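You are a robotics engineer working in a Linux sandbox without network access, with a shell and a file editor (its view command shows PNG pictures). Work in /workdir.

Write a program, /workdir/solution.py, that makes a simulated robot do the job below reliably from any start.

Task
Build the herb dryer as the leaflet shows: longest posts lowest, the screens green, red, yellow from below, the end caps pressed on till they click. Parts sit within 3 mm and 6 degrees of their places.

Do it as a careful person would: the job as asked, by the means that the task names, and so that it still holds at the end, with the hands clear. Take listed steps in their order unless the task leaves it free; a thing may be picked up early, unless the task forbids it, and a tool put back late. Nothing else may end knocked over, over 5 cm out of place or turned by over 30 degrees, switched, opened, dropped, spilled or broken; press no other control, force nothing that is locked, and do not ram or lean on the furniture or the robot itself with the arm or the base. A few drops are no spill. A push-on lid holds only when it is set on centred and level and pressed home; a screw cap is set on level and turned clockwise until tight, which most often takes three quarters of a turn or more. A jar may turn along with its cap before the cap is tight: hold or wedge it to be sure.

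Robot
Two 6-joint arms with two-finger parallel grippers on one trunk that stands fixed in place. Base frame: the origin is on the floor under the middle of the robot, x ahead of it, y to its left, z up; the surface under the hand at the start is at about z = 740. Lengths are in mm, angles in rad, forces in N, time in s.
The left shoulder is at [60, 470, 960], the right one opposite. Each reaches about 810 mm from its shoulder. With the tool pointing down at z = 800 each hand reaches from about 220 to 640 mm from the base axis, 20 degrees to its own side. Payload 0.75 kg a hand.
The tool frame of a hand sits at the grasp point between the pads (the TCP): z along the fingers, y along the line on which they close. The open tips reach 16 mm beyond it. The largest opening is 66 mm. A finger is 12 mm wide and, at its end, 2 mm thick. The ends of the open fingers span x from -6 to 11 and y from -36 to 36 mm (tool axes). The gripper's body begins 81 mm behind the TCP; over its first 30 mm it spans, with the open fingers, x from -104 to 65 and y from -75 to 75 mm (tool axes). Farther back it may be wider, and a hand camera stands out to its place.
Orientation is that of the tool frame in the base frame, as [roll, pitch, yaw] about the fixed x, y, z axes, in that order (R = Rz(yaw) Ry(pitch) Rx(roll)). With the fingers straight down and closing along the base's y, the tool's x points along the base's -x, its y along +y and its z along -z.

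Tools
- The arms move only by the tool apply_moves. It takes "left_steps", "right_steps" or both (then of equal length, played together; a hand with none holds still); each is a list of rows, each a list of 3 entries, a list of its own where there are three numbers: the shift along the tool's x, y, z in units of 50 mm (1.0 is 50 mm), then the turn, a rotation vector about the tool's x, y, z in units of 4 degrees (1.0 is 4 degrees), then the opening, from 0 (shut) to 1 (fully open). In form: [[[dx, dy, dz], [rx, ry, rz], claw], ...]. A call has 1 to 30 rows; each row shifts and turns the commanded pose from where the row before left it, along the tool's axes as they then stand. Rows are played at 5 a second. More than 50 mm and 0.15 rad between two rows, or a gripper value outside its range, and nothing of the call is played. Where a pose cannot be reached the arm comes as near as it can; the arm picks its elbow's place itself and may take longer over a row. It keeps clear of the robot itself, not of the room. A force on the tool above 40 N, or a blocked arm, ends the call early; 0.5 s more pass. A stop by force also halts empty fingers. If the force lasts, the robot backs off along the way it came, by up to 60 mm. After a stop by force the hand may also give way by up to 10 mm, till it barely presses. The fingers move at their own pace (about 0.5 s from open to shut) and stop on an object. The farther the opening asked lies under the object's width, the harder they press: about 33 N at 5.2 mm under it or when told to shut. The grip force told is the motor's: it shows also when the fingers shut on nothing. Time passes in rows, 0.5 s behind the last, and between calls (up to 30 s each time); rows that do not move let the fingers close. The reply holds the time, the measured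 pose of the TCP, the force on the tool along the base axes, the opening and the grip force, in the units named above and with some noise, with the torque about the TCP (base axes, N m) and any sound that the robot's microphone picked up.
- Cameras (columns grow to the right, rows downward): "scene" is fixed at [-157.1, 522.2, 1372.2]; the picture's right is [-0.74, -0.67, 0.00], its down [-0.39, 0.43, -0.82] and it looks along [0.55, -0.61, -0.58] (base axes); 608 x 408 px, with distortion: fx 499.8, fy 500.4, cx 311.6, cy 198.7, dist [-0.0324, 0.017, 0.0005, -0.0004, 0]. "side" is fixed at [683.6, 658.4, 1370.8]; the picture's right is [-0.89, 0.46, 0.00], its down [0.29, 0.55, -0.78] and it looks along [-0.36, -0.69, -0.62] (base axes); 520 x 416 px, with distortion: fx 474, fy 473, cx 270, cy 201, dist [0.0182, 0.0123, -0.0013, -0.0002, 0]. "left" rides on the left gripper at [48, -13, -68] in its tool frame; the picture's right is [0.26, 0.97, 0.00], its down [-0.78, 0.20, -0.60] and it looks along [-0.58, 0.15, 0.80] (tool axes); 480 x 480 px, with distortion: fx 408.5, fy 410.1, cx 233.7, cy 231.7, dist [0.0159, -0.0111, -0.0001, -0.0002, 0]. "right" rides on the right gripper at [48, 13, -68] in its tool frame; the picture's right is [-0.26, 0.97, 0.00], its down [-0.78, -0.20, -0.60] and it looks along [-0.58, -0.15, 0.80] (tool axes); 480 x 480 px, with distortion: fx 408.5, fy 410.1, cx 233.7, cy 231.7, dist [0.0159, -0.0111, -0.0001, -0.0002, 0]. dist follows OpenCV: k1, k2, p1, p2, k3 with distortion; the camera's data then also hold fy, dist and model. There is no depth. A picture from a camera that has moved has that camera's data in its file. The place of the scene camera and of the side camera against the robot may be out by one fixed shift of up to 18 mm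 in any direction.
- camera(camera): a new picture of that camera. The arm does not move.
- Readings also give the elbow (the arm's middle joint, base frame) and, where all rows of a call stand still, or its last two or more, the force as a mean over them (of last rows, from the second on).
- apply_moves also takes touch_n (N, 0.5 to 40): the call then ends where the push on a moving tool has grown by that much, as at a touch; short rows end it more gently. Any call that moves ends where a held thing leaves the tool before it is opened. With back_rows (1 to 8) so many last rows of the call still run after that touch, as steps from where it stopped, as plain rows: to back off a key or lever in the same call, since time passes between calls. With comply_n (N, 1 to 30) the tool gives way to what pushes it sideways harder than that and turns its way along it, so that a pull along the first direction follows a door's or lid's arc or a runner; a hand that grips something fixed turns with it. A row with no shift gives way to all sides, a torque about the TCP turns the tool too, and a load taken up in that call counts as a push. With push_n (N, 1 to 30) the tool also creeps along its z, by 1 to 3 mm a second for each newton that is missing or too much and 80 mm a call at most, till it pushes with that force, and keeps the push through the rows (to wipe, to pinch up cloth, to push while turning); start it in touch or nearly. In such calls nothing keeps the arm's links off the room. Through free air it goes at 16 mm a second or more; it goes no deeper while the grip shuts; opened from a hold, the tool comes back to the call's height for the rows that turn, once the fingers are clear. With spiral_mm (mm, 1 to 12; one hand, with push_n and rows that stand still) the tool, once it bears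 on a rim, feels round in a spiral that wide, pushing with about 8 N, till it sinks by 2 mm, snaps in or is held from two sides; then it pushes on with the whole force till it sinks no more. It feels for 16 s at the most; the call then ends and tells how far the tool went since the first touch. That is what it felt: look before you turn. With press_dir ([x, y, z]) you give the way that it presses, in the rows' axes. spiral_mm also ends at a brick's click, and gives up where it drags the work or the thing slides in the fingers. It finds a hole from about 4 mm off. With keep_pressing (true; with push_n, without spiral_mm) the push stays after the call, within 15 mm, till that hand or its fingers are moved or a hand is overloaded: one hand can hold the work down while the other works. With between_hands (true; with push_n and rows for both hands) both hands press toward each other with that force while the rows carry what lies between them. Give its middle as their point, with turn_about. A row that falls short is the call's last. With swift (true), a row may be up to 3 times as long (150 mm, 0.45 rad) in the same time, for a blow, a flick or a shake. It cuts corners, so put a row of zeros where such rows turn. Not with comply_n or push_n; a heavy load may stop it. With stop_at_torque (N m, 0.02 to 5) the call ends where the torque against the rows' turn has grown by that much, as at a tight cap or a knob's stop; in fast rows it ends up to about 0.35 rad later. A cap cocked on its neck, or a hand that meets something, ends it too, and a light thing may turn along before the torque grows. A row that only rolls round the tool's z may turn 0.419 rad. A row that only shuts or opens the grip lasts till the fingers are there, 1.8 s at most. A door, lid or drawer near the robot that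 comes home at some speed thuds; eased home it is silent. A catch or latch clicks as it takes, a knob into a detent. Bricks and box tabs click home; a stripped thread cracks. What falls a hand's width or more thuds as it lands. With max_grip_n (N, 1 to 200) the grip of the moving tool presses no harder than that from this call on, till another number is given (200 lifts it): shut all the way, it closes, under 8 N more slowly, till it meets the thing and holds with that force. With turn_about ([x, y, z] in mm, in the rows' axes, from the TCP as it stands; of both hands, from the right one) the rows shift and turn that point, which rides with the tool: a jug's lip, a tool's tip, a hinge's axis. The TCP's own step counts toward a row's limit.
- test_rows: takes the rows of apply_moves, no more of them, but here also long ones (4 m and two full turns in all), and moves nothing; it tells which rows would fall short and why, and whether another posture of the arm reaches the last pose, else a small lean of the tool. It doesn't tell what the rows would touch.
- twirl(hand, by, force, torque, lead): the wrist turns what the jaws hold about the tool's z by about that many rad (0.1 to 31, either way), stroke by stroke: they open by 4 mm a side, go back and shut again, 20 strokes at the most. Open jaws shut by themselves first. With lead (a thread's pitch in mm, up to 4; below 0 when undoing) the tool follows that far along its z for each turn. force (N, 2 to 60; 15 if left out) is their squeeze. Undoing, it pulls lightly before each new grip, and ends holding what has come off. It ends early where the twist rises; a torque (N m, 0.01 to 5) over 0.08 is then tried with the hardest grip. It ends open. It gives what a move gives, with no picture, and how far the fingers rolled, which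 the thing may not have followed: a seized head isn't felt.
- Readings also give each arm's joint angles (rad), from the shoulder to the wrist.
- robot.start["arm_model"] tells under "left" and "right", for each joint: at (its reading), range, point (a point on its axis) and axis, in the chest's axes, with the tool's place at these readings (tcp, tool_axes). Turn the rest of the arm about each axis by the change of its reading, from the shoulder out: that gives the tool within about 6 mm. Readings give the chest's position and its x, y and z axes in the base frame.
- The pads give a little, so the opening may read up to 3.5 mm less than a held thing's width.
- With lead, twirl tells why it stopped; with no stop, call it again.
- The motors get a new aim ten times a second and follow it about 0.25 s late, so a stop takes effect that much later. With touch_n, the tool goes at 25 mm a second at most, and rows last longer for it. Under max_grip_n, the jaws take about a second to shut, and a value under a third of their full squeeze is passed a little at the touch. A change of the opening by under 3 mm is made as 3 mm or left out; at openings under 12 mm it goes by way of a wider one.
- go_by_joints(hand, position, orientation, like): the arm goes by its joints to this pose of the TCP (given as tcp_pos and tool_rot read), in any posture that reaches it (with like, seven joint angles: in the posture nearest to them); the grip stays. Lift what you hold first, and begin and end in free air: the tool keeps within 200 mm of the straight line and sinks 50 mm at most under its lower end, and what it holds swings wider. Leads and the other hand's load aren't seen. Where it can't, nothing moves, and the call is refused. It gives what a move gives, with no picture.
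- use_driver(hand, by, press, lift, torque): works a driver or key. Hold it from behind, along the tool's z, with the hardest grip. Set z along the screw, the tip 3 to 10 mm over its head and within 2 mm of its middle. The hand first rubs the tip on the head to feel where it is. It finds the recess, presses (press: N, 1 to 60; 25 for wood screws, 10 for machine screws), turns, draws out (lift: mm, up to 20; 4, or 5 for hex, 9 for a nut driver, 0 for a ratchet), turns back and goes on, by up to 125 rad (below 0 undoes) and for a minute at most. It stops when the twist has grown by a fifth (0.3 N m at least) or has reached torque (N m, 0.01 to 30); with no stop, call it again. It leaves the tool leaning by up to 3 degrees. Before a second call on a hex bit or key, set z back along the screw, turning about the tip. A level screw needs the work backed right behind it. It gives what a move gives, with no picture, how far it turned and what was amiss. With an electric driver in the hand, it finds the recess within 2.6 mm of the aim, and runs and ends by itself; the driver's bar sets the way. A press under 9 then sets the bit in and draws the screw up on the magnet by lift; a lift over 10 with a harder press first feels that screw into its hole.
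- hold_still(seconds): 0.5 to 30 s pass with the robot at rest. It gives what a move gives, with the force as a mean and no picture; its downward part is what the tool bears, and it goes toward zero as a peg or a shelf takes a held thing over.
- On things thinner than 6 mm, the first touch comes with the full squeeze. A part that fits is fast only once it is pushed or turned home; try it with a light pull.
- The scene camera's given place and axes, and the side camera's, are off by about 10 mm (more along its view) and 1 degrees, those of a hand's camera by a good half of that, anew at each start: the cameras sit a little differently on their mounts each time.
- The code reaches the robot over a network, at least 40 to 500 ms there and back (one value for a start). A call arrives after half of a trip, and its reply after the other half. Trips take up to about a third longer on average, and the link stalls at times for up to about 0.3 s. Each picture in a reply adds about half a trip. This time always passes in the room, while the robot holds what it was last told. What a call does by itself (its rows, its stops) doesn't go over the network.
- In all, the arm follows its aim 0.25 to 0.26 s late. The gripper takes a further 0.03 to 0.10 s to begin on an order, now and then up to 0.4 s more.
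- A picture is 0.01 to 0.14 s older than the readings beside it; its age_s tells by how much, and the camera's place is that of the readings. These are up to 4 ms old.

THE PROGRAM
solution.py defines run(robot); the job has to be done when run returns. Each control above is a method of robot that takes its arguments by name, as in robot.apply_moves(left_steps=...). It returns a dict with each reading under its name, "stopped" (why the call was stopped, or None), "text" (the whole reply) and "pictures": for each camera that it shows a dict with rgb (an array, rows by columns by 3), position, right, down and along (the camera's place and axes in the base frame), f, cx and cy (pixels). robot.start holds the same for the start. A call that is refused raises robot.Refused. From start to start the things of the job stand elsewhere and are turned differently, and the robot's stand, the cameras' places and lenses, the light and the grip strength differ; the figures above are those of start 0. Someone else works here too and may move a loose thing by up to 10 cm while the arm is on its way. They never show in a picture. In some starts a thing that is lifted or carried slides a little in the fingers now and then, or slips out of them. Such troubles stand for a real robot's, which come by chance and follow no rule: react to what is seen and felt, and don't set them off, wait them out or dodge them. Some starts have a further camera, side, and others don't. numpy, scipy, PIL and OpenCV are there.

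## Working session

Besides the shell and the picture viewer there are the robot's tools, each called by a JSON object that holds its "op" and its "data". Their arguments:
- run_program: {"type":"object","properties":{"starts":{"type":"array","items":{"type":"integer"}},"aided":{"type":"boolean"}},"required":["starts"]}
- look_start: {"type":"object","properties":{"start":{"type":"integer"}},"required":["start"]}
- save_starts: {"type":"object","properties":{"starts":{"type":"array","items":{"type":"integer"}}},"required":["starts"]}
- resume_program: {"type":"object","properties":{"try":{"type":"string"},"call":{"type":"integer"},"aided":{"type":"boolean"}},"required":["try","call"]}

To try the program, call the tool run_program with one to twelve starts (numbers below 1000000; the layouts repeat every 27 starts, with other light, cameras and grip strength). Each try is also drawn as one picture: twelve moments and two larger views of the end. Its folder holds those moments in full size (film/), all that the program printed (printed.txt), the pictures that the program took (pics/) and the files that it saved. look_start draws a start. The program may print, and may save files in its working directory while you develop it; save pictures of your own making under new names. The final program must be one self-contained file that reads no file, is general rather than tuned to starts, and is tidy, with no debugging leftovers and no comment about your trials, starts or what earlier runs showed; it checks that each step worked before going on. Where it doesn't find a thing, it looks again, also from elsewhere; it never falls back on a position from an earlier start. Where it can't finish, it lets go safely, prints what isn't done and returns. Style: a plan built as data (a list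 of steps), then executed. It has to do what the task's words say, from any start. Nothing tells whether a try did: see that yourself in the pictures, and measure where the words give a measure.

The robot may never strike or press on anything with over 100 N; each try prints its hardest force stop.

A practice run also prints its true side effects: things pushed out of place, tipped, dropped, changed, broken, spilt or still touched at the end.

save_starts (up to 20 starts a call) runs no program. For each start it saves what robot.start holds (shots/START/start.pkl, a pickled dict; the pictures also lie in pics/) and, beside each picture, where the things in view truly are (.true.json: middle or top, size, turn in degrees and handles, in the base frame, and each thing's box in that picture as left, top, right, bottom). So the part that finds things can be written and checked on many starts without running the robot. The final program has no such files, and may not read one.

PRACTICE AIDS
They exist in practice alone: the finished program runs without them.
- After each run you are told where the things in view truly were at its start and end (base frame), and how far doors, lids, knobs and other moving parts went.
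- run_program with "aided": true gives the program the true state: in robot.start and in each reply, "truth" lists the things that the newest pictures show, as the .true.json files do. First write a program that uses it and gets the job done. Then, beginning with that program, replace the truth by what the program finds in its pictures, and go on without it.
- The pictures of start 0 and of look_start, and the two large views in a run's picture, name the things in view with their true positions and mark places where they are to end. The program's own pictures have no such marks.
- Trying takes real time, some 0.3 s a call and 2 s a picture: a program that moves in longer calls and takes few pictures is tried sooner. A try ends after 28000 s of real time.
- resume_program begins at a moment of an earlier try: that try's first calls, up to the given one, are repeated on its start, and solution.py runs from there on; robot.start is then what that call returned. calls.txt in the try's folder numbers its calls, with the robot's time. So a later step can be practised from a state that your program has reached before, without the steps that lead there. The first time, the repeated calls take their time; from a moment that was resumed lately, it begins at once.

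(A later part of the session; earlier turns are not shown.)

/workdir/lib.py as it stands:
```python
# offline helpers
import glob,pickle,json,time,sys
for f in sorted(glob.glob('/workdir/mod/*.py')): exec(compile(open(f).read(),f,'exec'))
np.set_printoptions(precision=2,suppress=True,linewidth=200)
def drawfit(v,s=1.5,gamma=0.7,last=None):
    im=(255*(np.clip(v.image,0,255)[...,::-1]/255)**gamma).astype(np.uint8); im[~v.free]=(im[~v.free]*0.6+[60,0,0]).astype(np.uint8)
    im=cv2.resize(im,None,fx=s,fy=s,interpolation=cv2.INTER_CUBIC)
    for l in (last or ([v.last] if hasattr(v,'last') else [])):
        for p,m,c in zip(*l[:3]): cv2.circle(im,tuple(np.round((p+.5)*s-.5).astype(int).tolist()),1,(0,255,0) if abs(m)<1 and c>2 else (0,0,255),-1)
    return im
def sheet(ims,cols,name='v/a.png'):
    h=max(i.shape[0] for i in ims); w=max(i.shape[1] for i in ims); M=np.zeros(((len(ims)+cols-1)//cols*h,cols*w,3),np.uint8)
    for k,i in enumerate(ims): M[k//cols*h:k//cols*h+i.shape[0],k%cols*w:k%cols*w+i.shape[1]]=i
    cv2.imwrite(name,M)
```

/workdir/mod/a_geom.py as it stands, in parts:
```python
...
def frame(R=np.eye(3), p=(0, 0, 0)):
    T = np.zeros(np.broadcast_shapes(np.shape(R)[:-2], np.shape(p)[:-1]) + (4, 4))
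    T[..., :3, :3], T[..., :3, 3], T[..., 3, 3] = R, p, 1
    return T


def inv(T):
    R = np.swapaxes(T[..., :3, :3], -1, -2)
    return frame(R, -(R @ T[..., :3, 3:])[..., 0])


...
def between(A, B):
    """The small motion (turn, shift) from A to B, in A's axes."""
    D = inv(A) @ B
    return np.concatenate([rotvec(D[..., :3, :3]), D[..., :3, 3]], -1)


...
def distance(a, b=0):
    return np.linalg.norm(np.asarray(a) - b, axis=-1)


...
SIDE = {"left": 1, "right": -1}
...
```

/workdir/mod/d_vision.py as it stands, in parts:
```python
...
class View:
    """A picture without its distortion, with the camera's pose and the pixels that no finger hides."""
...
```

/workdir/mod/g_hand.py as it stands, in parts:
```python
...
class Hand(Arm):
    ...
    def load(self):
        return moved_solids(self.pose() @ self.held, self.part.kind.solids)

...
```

```bash
cd /workdir; cat mock.py; cat lay.py; python lay.py 0 3 20; cat runs/011_start0/log.txt | head -150
```

```text
"""Offline stand-in for the robot (smoke tests): python mock.py START [solution.py]"""
import sys, os, json, pickle, time, glob
exec(''.join(open(f'/workdir/mod/{f}.py').read() for f in ('a_geom', 'a_shapes', 'b_kit')))
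NAMES = {'long post': (LONG, (150, 85, 45)), 'medium post': (MEDIUM, (200, 170, 125)), 'short post': (SHORT, (60, 38, 28)), 'green drying screen': (GREEN, (60, 150, 75)),
         'red drying screen': (RED, (170, 40, 45)), 'yellow drying screen': (YELLOW, (215, 170, 40)), 'muslin cover': (COVER, (215, 213, 205)), 'end cap': (CAP, (45, 100, 190))}
def layout(st):
    out = []
    for t in json.load(open(f'/workdir/shots/{st % 27}/pics/000_scene.true.json'))['things']:
        if t['name'] == 'end cap': continue
        k = NAMES[t['name']][0]; c = np.array(t['centre'], float)
        if t['tilt'] > 45:
            R = turn(2, np.radians(t['yaw'])) @ turn(1, np.pi / 2); c[2] = 750; out.append([t['name'], frame(R, c - R[:, 2] * k.height / 2)])
        else: out.append([t['name'], frame(p=[c[0], c[1], t['foot_top_z'][0]])])
    off = [p for k, p in out if k.startswith('green')][0][:3, 3] - [360, 265, 760]
    return out + [['end cap', frame(p=off + [x, y, 752])] for x, y in ((330, -118), (330, -66), (330, -14), (333, 141))], off
def render(T, pic, solids):
    n = 480; f, cx, cy = pic['f'], pic['cx'], pic['cy']; fy = pic['fy']
    u, v = np.meshgrid(np.arange(n, dtype=np.float32), np.arange(n, dtype=np.float32)); D = np.dstack([(u - cx) / f, (v - cy) / fy, np.ones_like(u)])
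    Z = np.full((n, n), 1e9, np.float32); im = np.full((n, n, 3), 40, np.float32); sg = np.array(list(product((1, -1), repeat=3)))
    for s, col in solids:
        M = inv(s.pose) @ T; c = apply(inv(M), sg * s.half)
        if (c[:, 2] < 5).all(): continue
        if (c[:, 2] > 5).all():
            p = c[:, :2] / c[:, 2:] * [f, fy] + [cx, cy]; lo = np.clip(p.min(0), 0, n).astype(int); hi = np.clip(p.max(0) + 2, 0, n).astype(int)
        else: lo, hi = (0, 0), (n, n)
        w = np.s_[lo[1]:hi[1], lo[0]:hi[0]]
        if D[w].size == 0: continue
        r = D[w] @ M[:3, :3].T.astype(np.float32) + 1e-9; o = M[:3, 3].astype(np.float32); h = s.half.astype(np.float32)
        a, b = (-h - o) / r, (h - o) / r; en, le = np.minimum(a, b), np.maximum(a, b)
        if s.round:
            sq = (r[..., :2] ** 2).sum(-1); m = -(r[..., :2] @ o[:2]) / sq; sp = np.sqrt(np.maximum(m ** 2 - (o[:2] @ o[:2] - h[0] ** 2) / sq, 0))
            en[..., :2], le[..., :2] = (m - sp)[..., None], (m + sp)[..., None]
        t = en.max(-1); hit = (t < le.min(-1)) & (t > 0) & (t < Z[w])
        if not hit.any(): continue
        ax = en[hit].argmax(-1); N = -np.eye(3)[ax] * np.sign(r[hit])
        if s.round: P = o + r[hit] * t[hit][:, None]; N = np.where((ax < 2)[:, None], P * [1, 1, 0] / h[0], N)
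        Z[w][hit] = t[hit]; im[w][hit] = np.outer(0.62 + 0.33 * (N @ s.pose[:3, :3].T) @ unit([-.35, .25, 1]), col)
    return np.clip(cv2.GaussianBlur(im, (0, 0), 0.6) + np.random.normal(0, 1.5, im.shape), 0, 255).astype(np.uint8)
class Robot:
    class Refused(Exception): pass
    LAG = np.array([[-2, 7, -3, -3, -1, -3], [3, 52, 13, 3, 6, 3]]) / 1000
    def __init__(s, st):
        s.rng = np.random.default_rng(st); s0 = pickle.load(open(f'/workdir/shots/{st % 27}/start.pkl', 'rb')); s.things, s.off = layout(st); s.t = 0; s.calls = 0; s.pics = 0
        s.q = {h: np.delete(s0[h + '_joint angles'], 2) * READING_SIGNS[h] for h in SIDE}; s.aim = dict(s.q); s.T = {h: forward(h, s.q[h]) for h in SIDE}
        s.err = {h: s.rng.normal(size=6) * [.005, .004, .004, .03, .03, .03] for h in SIDE}; s.width = {h: 66. for h in SIDE}; s.held = {h: None for h in SIDE}
        s.pic = {h: {k: v for k, v in s0['pictures'][h].items() if k not in ('dist', 'rgb')} for h in SIDE}
        s.mount = {h: inv(frame(Rotation.from_euler('xyz', s0[h + '_tool_rot']).as_matrix(), s0[h + '_tcp_pos'])) @ frame(Rotation.from_matrix(np.c_[p['right'], p['down'], p['along']]).as_matrix(), p['position']) for h, p in s.pic.items()}
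        o = s.off; s.plate = frame(p=o + [460, -40, 772])
        s.fixed = [(box((200, -900, 700), (1000, 900, 740)), (190, 140, 90)), (box(o + [290, -450, 740], o + [607, 370, 752]), (115, 135, 150)), (box(o + [700, -200, 740], o + [900, 200, 950]), (200, 200, 195))]
        s.fixed += [(x, (190, 150, 50) if x.round else (85, 85, 90)) for x in moved_solids(s.plate, PLATE.solids)]
        s.start = s.reply(); s.start['pictures'] = {h: s.camera(h)['pictures'][h] for h in SIDE}; s.hits = {}
    def true(s, h): return forward(h, s.q[h] + s.err[h])
    def truth(s):
        out = []
        for n, T in s.things:
            k = NAMES[n][0]; tilt = np.degrees(np.arccos(np.clip(T[2, 2], -1, 1)))
            out.append(dict(name=n, centre=apply(T, k.height / 2 * UP).tolist(), tilt=round(tilt), yaw=np.degrees(np.arctan2(T[1, 2], T[0, 2])), foot_top_z=[T[2, 3], T[2, 3] + k.height]))
        return out
    def reply(s, text=''):
        r = dict(time=s.t, stopped=None, text=text, pictures={}, truth=s.truth()); s.calls += 1
        for h in SIDE:
            T = forward(h, s.q[h]); r.update({h + '_tcp_pos': T[:3, 3].round(1).tolist(), h + '_tool_rot': Rotation.from_matrix(T[:3, :3]).as_euler('xyz').round(3).tolist(), h + '_contact_force': [0, 0, 0],
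                h + '_grip_width': s.width[h], h + '_grip_force': 0, h + '_joint angles': np.insert(s.q[h] * READING_SIGNS[h], 2, 0).round(3).tolist()})
        return r
    def camera(s, camera):
        h = camera; s.pics += 1; solids = s.fixed + [(x, NAMES[n][1]) for n, T in s.things for x in moved_solids(T, NAMES[n][0].solids)]
        solids += [(cylinder(4.5, k.seat - 1, k.seat + .05, c)._replace(pose=T @ cylinder(4.5, k.seat - 1, k.seat + .05, c).pose), (20, 20, 20)) for n, T in s.things for k in [NAMES[n][0]] if not k.round for c in CORNERS]
        C = forward(h, s.q[h]) @ s.mount[h]; p = dict(s.pic[h], position=C[:3, 3], right=C[:3, 0], down=C[:3, 1], along=C[:3, 2])
        p['rgb'] = render(s.true(h) @ s.mount[h], p, solids); return dict(stopped=None, text='taken', pictures={h: p}, truth=s.truth())
    def step(s, h, aim):
        s.aim[h] = aim; a = aim + s.rng.normal(size=6) * .0007; s.q[h] = np.clip(s.q[h], a + s.LAG[0], a + s.LAG[1]); T = s.true(h)
        if s.held[h]: s.held[h][0][1] = T @ s.held[h][1]
        B, op = gripper_balls(h); P = apply(T, B[:, :3] + np.outer(op, [0, s.width[h], 0])); mine = s.held[h] and s.held[h][0]
        for n, sol in [('fixed', [x for x, c in s.fixed])] + [(t[0], moved_solids(t[1], NAMES[t[0]][0].solids)) for t in s.things if t is not mine and distance(t[1][:3, 3], T[:3, 3]) < 300]:
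            g = min((gap_to(x, P) - B[:, 3]).min() for x in sol)
            if g < -1.2: s.hits[s.calls, n] = round(g, 1)
    def apply_moves(s, left_steps=None, right_steps=None, **k):
        text = 'sound: click' if k.get('push_n') else ''
        for h, rows in (('left', left_steps), ('right', right_steps)):
            if not rows: continue
            json.dumps(rows); assert 1 <= len(rows) <= 30
            for d, r, c in rows:
                d, r = np.array(d) * 50, np.radians(r) * 4
                if distance(d) > 50 or distance(r) > .15 or not 0 <= c <= 1: raise s.Refused('row')
                s.T[h] = s.T[h] @ frame(rot(r), d); a = nearest_inverse(h, s.T[h], s.aim[h]); assert joint_margin(a) > -1e-6, ('short', a); s.step(h, a); s.t += .2; s.fingers(h, c * 66)
        s.t += .7; return s.reply(text)
    def fingers(s, h, w):
        T = s.true(h)
        if s.held[h] and w > s.width[h] + 1:
            t = s.held[h][0]; s.held[h] = None; R = t[1][:3, :3]; k = NAMES[t[0]][0]
            if R[2, 2] > .98: t[1] = frame(turn(2, np.arctan2(R[1, 0], R[0, 0])), t[1][:3, 3])
        if not s.held[h] and w < s.width[h]:
            for t in s.things:
                ys = np.arange(-s.width[h] / 2, s.width[h] / 2, .25); ins = np.zeros(len(ys), bool)
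                for x, z in product((0, 4, 8), (16, 12, 8)): ins |= np.min([gap_to(v, apply(inv(t[1]) @ T, np.c_[0 * ys + x, ys, 0 * ys + z])) for v in NAMES[t[0]][0].solids], 0) < 0
                if ins.any() and np.ptp(ys[ins]) > w:
                    H = inv(T) @ t[1]; H[1, 3] -= (ys[ins].max() + ys[ins].min()) / 2; P = frame(p=[4, 0, 12]); s.held[h] = t, P @ frame(turn(1, s.rng.normal() * .03)) @ inv(P) @ H; s.width[h] = np.ptp(ys[ins]) - 1.4
        if not s.held[h]: s.width[h] = w
    def go_by_joints(s, hand, position, orientation, like=None):
        json.dumps([position, orientation, like]); T = frame(Rotation.from_euler('xyz', orientation).as_matrix(), position); a = nearest_inverse(hand, T, np.delete(like, 2) * READING_SIGNS[hand])
        if joint_margin(a) < 0: raise s.Refused('reach')
        for x in np.linspace(s.aim[hand], a, 12): s.step(hand, x)
        s.T[hand] = T; s.t += 2; return s.reply()
    def hold_still(s, seconds): s.t += seconds; return s.reply()
if __name__ == '__main__':
    st = int(sys.argv[1]); src = open(sys.argv[2] if len(sys.argv) > 2 else '/workdir/solution.py').read(); os.makedirs(f'/tmp/mock{st}', exist_ok=True); os.chdir(f'/tmp/mock{st}')
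    g = {}; exec(compile(src, '/workdir/solution.py', 'exec'), g); r = Robot(st); t0 = time.time(); g['run'](r)
    print(f'\nmock {st}: {r.calls} calls {r.pics} pics {r.t:.0f}s sim {time.time() - t0:.0f}s cpu hits', list(r.hits.items())[:6])
import json,glob,pickle,sys
for s in map(int,sys.argv[1:]):
    st=pickle.load(open(f'shots/{s}/start.pkl','rb'))
    T=json.load(open(f'shots/{s}/pics/000_scene.true.json'))['things']
    print('==',s,list(st['pictures']),st['left_tcp_pos'],st['right_tcp_pos'],st['chest position'],st['pictures']['scene']['position'],st['pictures']['scene']['rgb'].shape,st['pictures']['left']['rgb'].shape, st['pictures']['left']['f'])
    print('  ','; '.join(f"{t['name'].split()[0][:3]} {t['centre'][0]:.0f},{t['centre'][1]:.0f},{t['foot_top_z'][0]:.0f}"+(f" y{t['yaw']:.0f}" if 'post' not in t['name'] else '')+(f" T{t['tilt']}" if t['tilt'] else '') for t in T))
== 0 ['scene', 'right', 'left', 'side'] [414.9, 313.8, 1070.5] [343.4, -87.0, 1013.8] [0.0, 0.1, 960.1] [-157.1  522.2 1372.2] (408, 608, 3) (480, 480, 3) 408.5
   lon 540,88,752; lon 460,-220,752; lon 380,140,752; lon 460,-168,752; gre 360,265,760 y-90; med 623,-251,740; med 273,245,752; med 300,-233,752; med 375,75,752; red 510,-345,760 y-90; sho 408,-191,752; sho 276,169,752; sho 292,-116,752; sho 425,114,752; yel 510,265,760 y-90; mus 360,-345,760 y-90
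== 3 ['scene', 'right', 'left', 'side'] [322.5, 145.6, 997.7] [333.9, -118.4, 1034.8] [-0.1, 0.2, 960.0] [ 133.2 -239.4 1741.4] (408, 608, 3) (480, 480, 3) 408.5
   lon 540,38,752; lon 460,-270,752; lon 380,90,752; lon 460,-218,752; gre 360,215,760 y-90; med 309,-252,752; med 554,107,752; med 495,-247,752; med 648,104,740 T90; red 510,-395,760 y-90; sho 371,-207,752; sho 275,124,752; sho 399,-267,752; sho 337,60,752; yel 510,215,760 y-90; mus 360,-395,760 y-90
== 20 ['scene', 'right', 'left', 'side'] [274.8, 92.9, 1065.8] [321.6, -148.8, 1012.0] [0.1, 0.0, 960.1] [ 153.   -88.5 1776.5] (408, 608, 3) (480, 480, 3) 408.5
   lon 540,-12,752; lon 460,-320,752; lon 380,40,752; lon 460,-268,752; gre 360,165,760 y-90; med 582,-315,752; med 370,-52,752; med 534,-256,752; med 493,-16,752; red 510,-445,760 y-90; sho 638,-269,738 T80; sho 643,46,736 T90; sho 318,-273,752; sho 438,-22,752; yel 510,165,760 y-90; mus 360,-445,760 y-90
  18    0.0 cal left 8 3 [ 0.8 -0.5  0.2 -3.2  1.5 -2.1] [ 7.7  3.4 -1.5] [ 52.9 -18.3 -74.8] 1.79
  35    0.0 cal right 8 3 [-0.1  0.1 -0.3 -0.1 -2.  -1.8] [-8.7 -0.7  0.1] [ 51.6  15.5 -61.5] 3.66
  36   58.1 == 0 long post left cost 5.36 [380. 140. 752.] tilt 20 flip 1.00 [ 1.2  0.  51.8] 38.00 F 14 [-0.8  0.4  1.9  0.   0.4  0.1] [-0.8  0.9  1.   0.   0.9  0.1]
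  40    0.0 pick 0.95 [ 0.2 -0.5  0.3]
  42   68.5 at [-1.   0.2 -1.3]
  45   73.4 width 18.80
  46    0.0 load 0.93 112.95 [-0.5  0.9  0.2] [-1.   0.4  0.8]
  51    0.0 load 0.96 112.91 [ 0.1 -0.1 -0. ] [ 0. -0. -0.]
  51    0.0 goal 0.89 42.35 [-0.4 -0.7 -0.5] [0.  0.1 0. ]
  52   80.5 hover [ 0.2  0.1 -0.2 -0.8  0.7 14.1]
  53   81.3   down [-0.  -0.1 -0.1  1.6  0.   9. ] [-7.1  8.   2.9]
  54   82.2   down [-0.2 -0.5 -1.   2.7 -1.1  8.7] [-3.4  3.5  4.8]
  56    0.0 load 0.94 114.53 [-0.1  2.4  0. ] [-0.1 -0.  -0.2]
  56    0.0 goal 0.88 81.14 [ 0.1 -0.6  0.8] [ 0.   0.1 -0. ]
  58   85.5 hover [-0.4 -0.1 -0.4  0.4 -0.2 15. ]
  59   86.4   down [-1.1 -0.7 -0.8  0.1 -0.8  8.9] [ 8.6 -9.5 -1.9]
  60   87.2   down [-1.4 -1.6 -1.1  1.6 -0.1  7.2] [ 7.  -7.8 -1.9]
  62    0.0 load 0.95 113.91 [-0.1 -0.4  0. ] [ 0.  0. -0.]
  62    0.0 goal 0.90 59.84 [-0.2 -1.   0.7] [-0.   0.1  0. ]
  67   93.3 hover [ 0.4  0.1 -1.5  0.7  0.3 12.2]
  68   94.2   down [ 0.2  0.5 -0.1  1.3  0.2  7.7] [-6.9  8.4  4.2]
  69   95.1   down [ 0.9  0.4 -1.4  1.   1.6  1.7] [-5.3  6.1  1.6]
  70   95.9   seat [-0.  -0.6 -0.2  3.   0.3  0.1] [ 8.1 -8.6 -1.8]
  71    0.0 load 0.93 114.71 [ 0.1  0.7 -0. ] [ 0.1 -0.  -0.2]
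  71    0.0 goal 0.86 37.80 [-0.  -1.1  0.5] [-0.1 -0.   0. ]
  71    0.0   seen [ 0.4  0.1 -0.1  0.6 -0.3  0.6]
  74    0.0   end (array([0., 0., 0.]), 0, [772.0, 856.0])
  74    0.0 == 1 long post right cost 5.24 [ 460. -220.  752.] tilt 20 flip 1.00 [ 1.2  0.  51.8] 38.00 F 14 [ 0.6  0.5  1.8 -0.   0.5  0.1] [ 1.   0.9  1.  -0.   0.9  0.1]
  80    0.0 pick 0.94 [-0.1 -1.1  0.7]
  83  113.2 at [-0.1  0.2  1. ]
  86  118.0 width 18.90
  87    0.0 load 0.95 127.64 [-0.5  0.7  0.2] [-0.6  0.2  0.2]
  91    0.0 load 0.92 127.00 [ 0.2 -1.1 -0.1] [ 0.7  0.2 -0.3]
  91    0.0 goal 0.82 67.22 [ 0.8 -0.7  0.6] [ 0.2 -0.  -0.1]
  92  124.7 hover [ 0.  -0.2 -0.3  0.6 -0.2 14. ]
  93  125.7   down [ 0.3  0.6 -1.8  1.5  0.6  8.9] [-6.9 -8.   3. ]
  94  126.5   down [ 0.1  0.4 -0.4  1.3  1.4  2.6] [-4.2 -4.5  1. ]
  95  127.4   seat [ 0.1 -0.3  0.3  0.9  0.7  0.9] [ 8.9 11.3 -2.8]
  96    0.0 load 0.95 136.82 [-1.   4.6  0.3] [-0.9 -0.2  0.2]
  96    0.0 goal 0.97 43.22 [ 0.8 -0.7  1.1] [0.1 0.2 0.2]
  96    0.0   seen [-2.7  3.4  0.3 -0.7 -0.4  1.4]
  99    0.0   end (array([0., 0., 0.]), 0, [772.0, 856.0])
  99    0.0 == 2 long post right cost 5.06 [ 460. -168.  752.] tilt 10 flip 1.00 [ 2.4  0.  51.5] 38.00 F 14 [ 0.6  0.6  1.5  0.   0.8 -0. ] [0.7 0.8 1.1 0.  1.1 0. ]
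 104    0.0 pick 0.94 [ 0.6 -0.8  0.6]
 107  142.2 at [ 0.1 -0.5 -0.5]
 110  147.0 width 18.90
 111    0.0 load 0.89 116.41 [-0.7 -0.4  0.1] [ 1.2  0.3 -0.8]
 114    0.0 load 0.90 115.05 [ 0.1 -0.2 -0. ] [ 0.1  0.  -0.1]
 114    0.0 goal 0.94 60.65 [-0.2 -1.   1.2] [0.1 0.1 0.1]
 115  151.5 hover [-0.2  0.   0.   0.3 -0.3 13.7]
 116  152.4   down [-0.1  0.2 -1.5  0.7 -0.3  7. ] [2.9 1.7 2.1]
 117  153.4   down [ 0.   0.3 -3.5 -0.3 -0.1  4. ] [3.1 1.8 2.1]
 118  154.8   seat [ 0.2 -0.2 -0.1  0.6 -0.  -0.6] [4.3 2.8 8.9]
 119    0.0 load 0.92 116.63 [-0.2  1.9 -0. ] [-0.9 -0.2  0.2]
 119    0.0 goal 0.97 27.23 [ 0.5 -1.4  0.1] [ 0.2 -0.   0.3]
 119    0.0   seen [-0.9  1.4  0.1  0.7 -0.2 -0.4]
 122    0.0   end (array([0., 0., 0.]), 0, [772.0, 856.0])
 122    0.0 == 3 long post left cost 5.73 [540.  88. 752.] tilt 30 flip 1.00 [ 0.   0.  51.9] 38.00 F 14 [-0.7  0.8  1.3  0.   0.5  0.1] [-1.   1.   0.8  0.   0.8  0.1]
 128    0.0 pick 0.90 [ 0.2 -0.4  1.2]
 133  173.7 at [2.  0.1 2.3]
 136  178.5 width 18.90
 137    0.0 load 0.97 127.79 [-1.   1.1  0.6] [-1.5  0.2  1.1]
 141    0.0 load 0.96 127.75 [ 0.  -0.1 -0. ] [0. 0. 0.]
 141    0.0 goal 0.87 103.21 [-0.4 -0.5  0.9] [ 0.2 -0.  -0.1]
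 143  185.8 hover [ 0.1  0.6  0.7  0.4 -0.3 13.4]
 144  186.7   down [ 0.7  0.4 -0.2  0.2  0.9  8.6] [-2.8  3.4  2.2]
 145  187.6   down [ 0.4 -0.1 -0.6  1.3 -0.5  7.6] [-3.9  7.5  4.5]
 147    0.0 load 0.97 124.39 [ 0.2 -3.3 -0.1] [ 0.3  0.  -0.1]
 147    0.0 goal 0.93 95.25 [-0.6 -0.9  1.1] [ 0.2 -0.1 -0.1]
 151  193.0 hover [-0.  -0.6 -2.1 -0.6 -0.2 13. ]
 152  193.9   down [-0.3 -0.5 -0.7  2.1 -1.5  8.7] [-1.8  3.9  1.2]
 153  194.9   down [-0.2  0.6  1.3  1.   0.8  5.2] [-2.8  8.   1.6]
 154  196.2   seat [-0.5 -0.   0.3  1.9 -0.7 -0.9] [ 4.8 -6.1  9.4]
 155    0.0 load 0.87 123.52 [-0.1  1.6  0.1] [-0.6 -0.  -0.4]
 155    0.0 goal 0.88 51.64 [-0.  -1.3  0.9] [ 0.  -0.  -0.3]
 155    0.0   seen [ 0.9  0.8  0.2 -0.2 -0.6  0.3]
 158    0.0   end (array([0., 0., 0.]), 0, [772.0, 856.0])
 158    0.0 == 4 green screen left cost 8.86 [360. 265. 760.] tilt 25 flip -0.00 [-51.    0.2  22.8] 30 F 200 [-0.5  0.3  2.4 -1.   0.4  2.1] [-0.9  0.8  1.  -0.3  0.9  0.9]
 163    0.0 pick 0.92 [-0.2 -0.2  0. ]
 166  210.5 at [-0.   0.7  0.1]
 169  214.5 width 11.00
 175    0.0 load 0.98 282.83 [-0.2  0.1 -0.3] [ 1.8 -1.9  2.4]
 175    0.0 goal 0.78 381.89 [ 0.3 -0.2  1. ] [ 0.1 -0.2 -0.1]
 177    0.0 load 0.98 290.76 [-0.2 -0.1  0.2] [-1.7  0.6 -3.1]
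 177    0.0 goal 0.78 347.63 [-0.1 -0.4  1. ] [-0.1 -0.3  0. ]
 178  225.8 hover [ 0.1  0.1 -0.1 -0.1  1.1 31. ]
 179  226.7   down [ 0.3  0.3  0.   0.6  0.9 23.5] [-0.9  1.5  0.8]
 180  227.5   down [ 0.   0.5 -0.1 -0.  -0.3 19.3] [-1.5  0.9  1.8]
 181  229.3   seat [-0.5  0.1  0.   1.  -1.7 -0. ] [ 2.7 -0.6  6.6]
 182    0.0 load 0.90 300.25 [-0.3  0.4 -0. ] [-0.2 -0.6 -0.8]
 182    0.0 goal 0.64 256.89 [0.2 0.6 0.5] [-0.1 -0.1 -0. ]
 182    0.0   seen [ 0.1 -0.   0.2  0.3 -1.8  0.5]
 185    0.0   end (array([1., 0., 0.]), 0, [828.0, 846.0])
 185    0.0 == 5 medium post left cost 5.40 [375.  75. 752.] tilt 20 flip 1.00 [ 1.2  0.  37.8] 38.00 F 14 [-0.9  0.6  1.7  0.1  0.5 -0. ] [-0.8  0.8  0.9  0.   1.   0.1]
 190    0.0 pick 0.97 [-0.1 -0.8  0.1]
 194  248.4 at [-0.4  0.3  1.2]
 197  253.4 width 18.90
 198    0.0 load 0.94 112.49 [ 0.3  1.3 -0.1] [-1.   0.4  0.6]
 202    0.0 load 0.90 112.47 [ 0.1 -0.1 -0. ] [ 0.1 -0.  -0.1]
 202    0.0 goal 0.91 92.36 [-0.1 -0.7  1.6] [ 0.2 -0.1 -0. ]
 206  262.7 hover [-0.3  0.5  1.8  0.5 -0.7 14. ]
 207  263.6   down [ 0.5  0.6  0.8  0.7 -1.   7.5] [-8.2  9.1 -0.6]
 208  264.6   down [ 1.2  1.1 -0.2 -0.9  0.1  0.6] [-6.7  7.3 -0.1]
 209  265.4   seat [-0.2 -0.1 -0.   2.4  1.5 -0.7] [ 10.4 -11.   -0.5]
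 210    0.0 load 0.92 113.30 [ 0.1 -0.1 -0.1] [-0.  -0.  -0.1]
 210    0.0 goal 0.86 59.91 [-0.4 -0.1  1.9] [0.3 0.1 0.2]
 210    0.0   seen [-0.4 -0.   0.   0.7  0.7 -0. ]
 213    0.0   end (array([0., 1., 0.]), 0, [846.0, 916.0])
 213    0.0 == 6 medium post left cost 5.20 [273. 245. 752.] tilt 10 flip 1.00 [ 2.4  0.  37.5] 38.00 F 14 [-0.8  0.2  2.4  0.   0.4  0.1] [-0.9  0.7  1.1  0.1  1.1 -0. ]
 218    0.0 pick 0.94 [ 0.6 -0.5 -0.4]
 221  282.3 at [ 0.  -0.6 -0.4]
 224  287.1 width 19.00
 225    0.0 load 0.92 96.13 [-0.1 -0.1  0. ] [0.  0.2 0.1]
 228    0.0 load 0.84 98.31 [ 0.5  1.3 -0.1] [-0.8  0.3  1. ]
 228    0.0 goal 0.89 174.56 [-0.9 -0.8  1.3] [ 0.3 -0.1  0.1]
 230  293.5 hover [-0.2 -0.4 -0.3  0.5  0.2 14.6]
 231  294.5   down [-0.7 -0.2  1.3 -0.8  0.   8.4] [ 7.2 -8.8  0.1]
 232  295.3   down [-0.7 -1.1 -1.8  0.4 -0.1  4.7] [ 6.9 -8.8 -0.5]
 233  296.4   seat [ 0.  -0.1 -0.2  0.7  1.3 -0.9] [-6.8  9.3  0.6]
 234    0.0 load 0.81 98.34 [ 0.  0. -0.] [-0.  0. -0.]
 234    0.0 goal 0.92 156.42 [-0.3 -0.9  0.6] [ 0.  -0.2  0.1]
 234    0.0   seen [-0.  -0.  -0.1 -0.2  0.2 -0.7]
 237    0.0   end (array([-1.,  0.,  0.]), 0, [846.0, 916.0])
 237    0.0 == 7 medium post right cost 5.14 [ 300. -233.  752.] tilt 10 flip 1.00 [ 2.4  0.  37.5] 38.00 F 14 [ 0.8  0.3  2.3 -0.   0.5  0.1] [0.7 0.8 1.  0.  1.3 0. ]
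 243    0.0 pick 0.83 [ 0.4 -0.5  0.6]
 247  314.4 at [0.4 0.4 0.9]
 250  319.1 width 19.00
 251    0.0 load 0.83 115.22 [-0.3  0.8  0.1] [ 0.6  0.2 -0.1]
 256    0.0 load 0.79 115.20 [-0.1  0.1  0. ] [-0.1 -0.   0.2]
 256    0.0 goal 0.96 98.37 [ 0.7 -0.9  0.6] [-0.1  0.   0. ]
 259  328.5 hover [ 0.   0.6 -3.4  0.2 -0.3 11.5]
 260  329.3   down [ 0.2  0.6 -4.1  1.3  0.6  8.4] [-6.4 -5.9  0.1]
 261  330.2   down [-0.2  1.1 -4.5  1.1  0.5  3.9] [-10.1  -8.1  -0.7]
 262  331.4   seat [-0.1 -0.1 -0.1  0.8  0.2  2.5] [ 9.9  8.3 -0.8]
 263    0.0 load 0.85 115.22 [ 0.  0. -0.] [-0.  0.  0.]
 263    0.0 goal 0.89 78.84 [ 0.6 -0.7  0.6] [-0.1  0.1  0.3]
 263    0.0   seen [-0.  -0.1 -0.2  1.1  0.4  2.3]
 266    0.0   end (array([0., 0., 0.]), 0, [846.0, 916.0])
 266    0.0 == 8 medium post right cost 5.15 [ 623. -251.  740.] tilt 20 flip 1.00 [ 1.2  0.  37.8] 38.00 F 14 [ 0.4  0.9  1.1 -0.   0.8  0.1] [ 0.8  0.4  1.6  0.1  0.8 -0.1]
 271    0.0 pick 0.78 [ 0.1 -1.4  0.7]
 274  346.3 at [1.  0.2 0.3]
 277  351.1 width 18.90
 278    0.0 load 0.94 126.32 [-0.2  1.1  0.1] [-0.3  0.1  0.3]
 283    0.0 load 0.87 125.38 [ 0.1 -0.1 -0. ] [ 0.1  0.  -0.1]
 283    0.0 goal 0.89 269.34 [ 0.1 -1.   1.4] [ 0.1 -0.   0.1]
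 285  359.1 hover [ 0.1  0.  -0.  -0.  -0.1 12.9]
 286  360.0   down [-0.1  0.4 -0.3 -0.2 -0.3  7.4] [-0.6  0.5  1.8]
 287  360.9   down [-0.2  0.5 -0.4  0.7 -0.1  2.8] [0.8 0.  2.1]
 288  361.7   seat [ 0.2 -0.   0.   0.8  0.8 -0.7] [2. 3. 7.]
 289    0.0 load 0.93 126.76 [-0.1  1.3  0. ] [-0.1 -0.  -0.1]
```

View /workdir/start0/pics/000_scene.png

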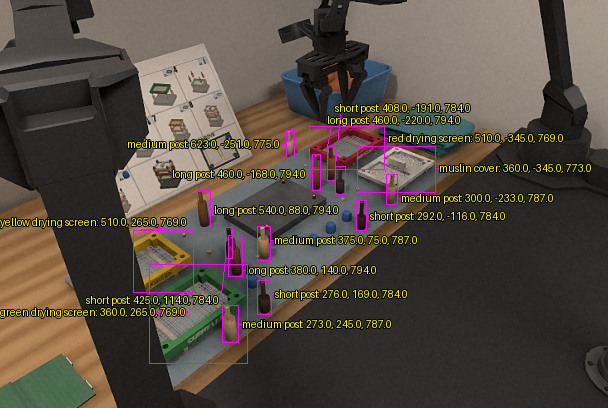

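```bash
cd /workdir; python mont.py 2>&1 | head -3; cat mont.py up.py; python lay.py 2 5 6 9 11 12 13 14 15 16 17 19 21 22 23 24 25 26 | grep -v "^==" | tr ';' '\n' | grep -E "T[0-9]|gre" | tr '\n' ';' | sed 's/ gre/\ngre/g'; cat shots/20/pics/000_scene.true.json | python -c "import json,sys; d=json.load(sys.stdin); print(d.keys()); [print(t) for t in d['things'] if t['tilt']]"
```

```text
Traceback (most recent call last):
  File "/workdir/mont.py", line 3, in <module>
    out,cols,s=sys.argv[1],int(sys.argv[2]),float(sys.argv[3])
import sys,cv2,numpy as np
# mont.py out cols scale files...
out,cols,s=sys.argv[1],int(sys.argv[2]),float(sys.argv[3])
ims=[]
for f in sys.argv[4:]:
    im=cv2.resize(cv2.imread(f),None,fx=s,fy=s,interpolation=cv2.INTER_AREA if s<1 else cv2.INTER_CUBIC)
    cv2.putText(im,f.replace('/pics','').replace('.png','')[-24:],(3,12),0,0.4,(0,255,255),1); ims.append(im)
h=max(i.shape[0] for i in ims); w=max(i.shape[1] for i in ims)
rows=(len(ims)+cols-1)//cols
M=np.zeros((rows*h,cols*w,3),np.uint8)
for k,i in enumerate(ims): M[k//cols*h:k//cols*h+i.shape[0],k%cols*w:k%cols*w+i.shape[1]]=i
cv2.imwrite(out,M)
import sys,cv2
# up.py in out scale [x0 y0 x1 y1]
im=cv2.imread(sys.argv[1]); s=float(sys.argv[3])
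if len(sys.argv)>4:
    x0,y0,x1,y1=map(int,sys.argv[4:8]); im=im[y0:y1,x0:x1]
cv2.imwrite(sys.argv[2],cv2.resize(im,None,fx=s,fy=s,interpolation=cv2.INTER_CUBIC))

gre 410,165,760 y-90;
gre 360,315,760 y-90; med 640,228,736 T88;
gre 460,315,760 y-90; med 748,-304,738 T90;
gre 360,165,760 y-90; med 645,-299,737 T90;
gre 360,215,760 y-90; med 641,194,738 T90; sho 648,108,738 T90;
gre 410,265,760 y-90; med 698,-234,736 T90;
gre 360,215,760 y-90; sho 649,124,737 T90;
gre 360,315,760 y-90; med 652,348,739 T90; sho 646,-232,738 T90;
gre 360,265,760 y-90; med 645,204,738 T90;
gre 360,165,760 y-90; sho 656,-348,736 T90;
gre 410,265,760 y-90; med 698,-299,736 T90;
gre 360,215,760 y-90; sho 644,-341,738 T90;
gre 360,215,760 y-90; med 648,213,737 T90; sho 641,-316,738 T90;
gre 360,215,760 y-90; med 644,68,738 T90;
gre 410,165,760 y-90;
gre 360,165,760 y-90; med 641,85,740 T90;
gre 360,315,760 y-90; sho 649,211,738 T90;
gre 360,215,760 y-90; sho 650,-187,738 T90;dict_keys(['time_s', 'things'])
{'name': 'short post', 'centre': [638.0, -269.0, 755.0], 'size': [20.0, 20.0, 65.0], 'yaw': -93.0, 'tilt': 80, 'foot_top_z': [738.0, 773.0], 'box': [344, 72, 353, 99]}
{'name': 'short post', 'centre': [643.0, 46.0, 750.0], 'size': [20.0, 20.0, 65.0], 'yaw': 92.0, 'tilt': 90, 'foot_top_z': [736.0, 764.0], 'box': [219, 92, 229, 118]}
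```

```bash
cd /workdir; python - <<'E'
import pickle
L=pickle.load(open('runs/011_start0/log.pkl','rb'))
for i in (36,44,45,46):
    n,k,r=L[i]; print(i,n,{a:b for a,b in k.items() if 'steps' not in a}); print([a for a in r.keys()]); 
print(L[44][2]['text'][:1500]); print(L[45][2]['text'][:600])
import collections
print(collections.Counter(n for n,k,r in L)); print(set(r['stopped'] for n,k,r in L))
E
tail -25 runs/011_start0/log.txt | cut -c1-220; ls runs/011_start0
```

```text
36 go_by_joints {'hand': 'left', 'position': [380.02126166225565, 126.43659589009937, 881.7210752106241], 'orientation': [3.0675455817682593, 0.38744354319940677, 2.154128629452642], 'like': [0.8261845994281027, 0.287217934679085, 0.0, 1.8646766039283196, -0.022299171097300608, 0.5958976317390979, -0.13078685633683634]}
['stopped', 'text', 'time', 'left_tcp_pos', 'left_tool_rot', 'left_contact_force', 'left_torque', 'left_grip_width', 'left_grip_force', 'left_joint angles', 'left_elbow', 'right_tcp_pos', 'right_tool_rot', 'right_contact_force', 'right_torque', 'right_grip_width', 'right_grip_force', 'right_joint angles', 'right_elbow', 'chest position', 'chest axes', 'truth', 'pictures']
44 apply_moves {}
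['stopped', 'text', 'time', 'left_tcp_pos', 'left_tool_rot', 'left_contact_force', 'left_torque', 'left_grip_width', 'left_grip_force', 'left_joint angles', 'left_elbow', 'right_tcp_pos', 'right_tool_rot', 'right_contact_force', 'right_torque', 'right_grip_width', 'right_grip_force', 'right_joint angles', 'right_elbow', "left joints allow a turn about the tool's z of", 'chest position', 'chest axes', 'truth', 'pictures']
45 camera {'camera': 'left'}
['stopped', 'text', 'taken', 'truth', 'pictures']
46 apply_moves {}
['stopped', 'text', 'time', 'left_tcp_pos', 'left_tool_rot', 'left_contact_force', 'left_torque', 'left_grip_width', 'left_grip_force', 'left_joint angles', 'left_elbow', 'right_tcp_pos', 'right_tool_rot', 'right_contact_force', 'right_torque', 'right_grip_width', 'right_grip_force', 'right_joint angles', 'right_elbow', "left joints allow a turn about the tool's z of", 'chest position', 'chest axes', 'truth', 'pictures']
time: 73.4
left_tcp_pos: [376.4, 130.6, 839.0]
left_tool_rot: [3.07, 0.362, 2.152]
left_contact_force: [-0.2, 0.8, -4.9]
left_torque: [-0.13, -0.04, 0.0]
left_grip_width: 18.8
left_grip_force: 12.8
left_joint angles: [0.826, 0.365, 0.0, 1.906, -0.026, 0.503, -0.131]
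left_elbow: [170.1, 350.0, 1218.8]
right_tcp_pos: [327.1, -420.7, 1051.8]
right_tool_rot: [-3.138, 0.005, -2.843]
right_contact_force: [2.0, 0.7, -0.4]
right_torque: [0.02, -0.06, -0.01]
right_grip_width: 66.0
right_grip_force: 0.0
right_joint angles: [0.185, -0.291, 0.0, 1.904, -0.002, 1.524, -0.113]
right_elbow: [30.9, -475.0, 1263.9]
left joints allow a turn about the tool's z of: [2.793, -3.142]
chest position: [0.0, 0.1, 960.1]
chest axes: [[1.0, 0.0, 0.0], [0.0, 1.0, 0.0], [0.0, 0.0, 1.0]]
taken
Counter({'apply_moves': 308, 'camera': 96, 'go_by_joints': 62})
{None}
                                    ~~~~~~^^^^^^^^^^^^^^^
  File "solution.py", line 1149, in seat
    self.travel(self.solve_near(shifted(self.pose(q), (pin + 35) * UP), q))
    ~~~~~~~~~~~^^^^^^^^^^^^^^^^^^^^^^^^^^^^^^^^^^^^^^^^^^^^^^^^^^^^^^^^^^^^
  File "solution.py", line 1035, in travel
    self.swing(down[0])
    ~~~~~~~~~~^^^^^^^^^
  File "solution.py", line 530, in swing
    self.note(self.robot.go_by_joints(
              ~~~~~~~~~~~~~~~~~~~~~~~^
        hand=self.hand, position=T[:3, 3].tolist(),
        ^^^^^^^^^^^^^^^^^^^^^^^^^^^^^^^^^^^^^^^^^^^
        orientation=Rotation.from_matrix(T[:3, :3]).as_euler("xyz").tolist(),
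        ^^^^^^^^^^^^^^^^^^^^^^^^^^^^^^^^^^^^^^^^^^^^^^^^^^^^^^^^^^^^^^^^^^^^^
        like=np.insert(aim * READING_SIGNS[self.hand], 2, 0).tolist()))
        ^^^^^^^^^^^^^^^^^^^^^^^^^^^^^^^^^^^^^^^^^^^^^^^^^^^^^^^^^^^^^^
  File "solution.py", line 1194, in call
    r = getattr(s.robot, name)(**k); LOG.append((name, k, r))
           ~~~~~~~~~~~~^^
Refused: it found no way there; nothing moved

calls.txt
film
film.png
fits.pkl
log.pkl
log.txt
pics
printed.txt
solution.py
```

```bash
cd /workdir; cat > t10.py <<'E'
from lib import *
res={}
for run in ('011_start0','011_start4','011_start7','011_start8'):
    L=pickle.load(open(f'runs/{run}/log.pkl','rb')); s0=pickle.load(open(f'shots/{run.split("start")[1]}/start.pkl','rb'))
    rd=lambda r,h: frame(Rotation.from_euler('xyz',r[h+'_tool_rot']).as_matrix(),r[h+'_tcp_pos'])
    M={h:inv(rd(s0,h))@View(s0['pictures'][h]).told for h in SIDE}
    for i,(n,k,r) in enumerate(L):
        if n=='camera' and L[i-1][0]!='camera':
            h=k['camera']; p=r['pictures'][h]; C=frame(Rotation.from_matrix(np.c_[p['right'],p['down'],p['along']]).as_matrix(),p['position'])@inv(M[h])
            d=between(rd(L[i-1][2],h),C); pk=L[i-1][1]; mine=pk.get('hand')==h or h+'_steps' in pk
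            res.setdefault((L[i-1][0],mine),[]).append([distance(d[:3])*1000,distance(d[3:]),p['age_s']])
for k,v in res.items(): print(k,len(v)); print(np.percentile(v,[25,50,75,90,100],axis=0).T)
E
python t10.py
```

```text
('go_by_joints', True) 67
[[ 1.69  2.57  3.75  6.   23.55]
 [ 0.84  1.31  2.14  3.06  6.4 ]
 [ 0.03  0.04  0.08  0.11  0.11]]
('apply_moves', True) 123
[[1.45 2.02 2.43 3.14 6.83]
 [0.63 1.16 1.94 2.32 3.11]
 [0.04 0.08 0.1  0.1  0.11]]
('apply_moves', False) 6
[[2.36 2.57 2.69 3.23 3.73]
 [1.37 1.62 2.92 3.47 3.61]
 [0.08 0.08 0.09 0.1  0.11]]
```

```bash
cd /workdir; cat > t10.py <<'E'
from lib import *
for run in ('011_start0','011_start4','011_start7'):
    L=pickle.load(open(f'runs/{run}/log.pkl','rb')); s0=pickle.load(open(f'shots/{run.split("start")[1]}/start.pkl','rb')); res={}
    rd=lambda r,h: frame(Rotation.from_euler('xyz',r[h+'_tool_rot']).as_matrix(),r[h+'_tcp_pos'])
    M={h:inv(rd(s0,h))@View(s0['pictures'][h]).told for h in SIDE}
    for i,(n,k,r) in enumerate(L):
        if n=='camera' and L[i-1][0]!='camera':
            h=k['camera']; p=r['pictures'][h]; C=frame(Rotation.from_matrix(np.c_[p['right'],p['down'],p['along']]).as_matrix(),p['position'])@inv(M[h])
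            d=between(rd(L[i-1][2],h),C); pk=L[i-1][1]; mine=pk.get('hand')==h or h+'_steps' in pk
            res.setdefault((h,L[i-1][0],mine),[]).append(d*[1000,1000,1000,1,1,1])
    for k,v in sorted(res.items()): print(run,k,len(v),np.median(v,0),np.std(v,0))
E
python t10.py
```

```text
011_start0 ('left', 'apply_moves', False) 2 [ 1.12 -1.49 -1.63 -2.56 -2.23 -0.66] [0.23 0.22 0.38 0.   0.17 0.17]
011_start0 ('left', 'apply_moves', True) 38 [ 1.14 -0.58 -1.38 -0.21 -1.71 -0.69] [1.05 0.92 0.83 0.74 0.33 0.56]
011_start0 ('left', 'go_by_joints', True) 9 [ 1.5  -1.5  -2.06 -0.36 -1.43 -0.45] [0.88 0.8  1.49 0.87 1.24 0.35]
011_start0 ('right', 'apply_moves', False) 4 [-1.95 -1.17  0.97 -1.24 -0.63  0.17] [0.31 0.9  0.6  0.1  0.22 0.13]
011_start0 ('right', 'apply_moves', True) 33 [-0.84  0.22  0.35 -0.61 -0.03 -0.12] [0.78 0.8  1.15 0.33 0.17 0.33]
011_start0 ('right', 'go_by_joints', True) 10 [-1.93 -0.65  0.17 -0.76 -0.37  0.06] [2.69 6.88 2.45 0.86 0.54 1.34]
011_start4 ('left', 'apply_moves', True) 8 [ 0.37  1.73  1.32 -0.48 -0.89 -0.81] [0.72 1.2  1.62 0.3  0.28 0.34]
011_start4 ('left', 'go_by_joints', True) 8 [-1.02  0.74  0.29 -1.51 -0.17 -0.13] [5.08 6.55 2.64 2.24 2.29 1.64]
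011_start4 ('right', 'go_by_joints', True) 8 [-0.43  0.45 -1.   -0.64 -0.08 -0.12] [1.29 1.05 1.46 0.47 0.46 0.14]
011_start7 ('left', 'apply_moves', True) 6 [-0.18  1.46 -1.19  1.17  1.3   0.82] [0.57 0.67 0.62 0.21 0.37 0.26]
011_start7 ('left', 'go_by_joints', True) 8 [-1.17  1.33 -1.74  0.89  0.86  0.48] [1.57 1.06 2.81 0.9  0.96 0.64]
011_start7 ('right', 'apply_moves', True) 15 [ 0.47  0.96 -1.97  0.14  0.08 -0.43] [1.   1.22 0.55 0.34 0.15 0.31]
011_start7 ('right', 'go_by_joints', True) 8 [-0.67  0.95 -0.61 -0.16  0.22 -0.28] [1.33 1.24 1.92 0.73 0.45 0.27]
```

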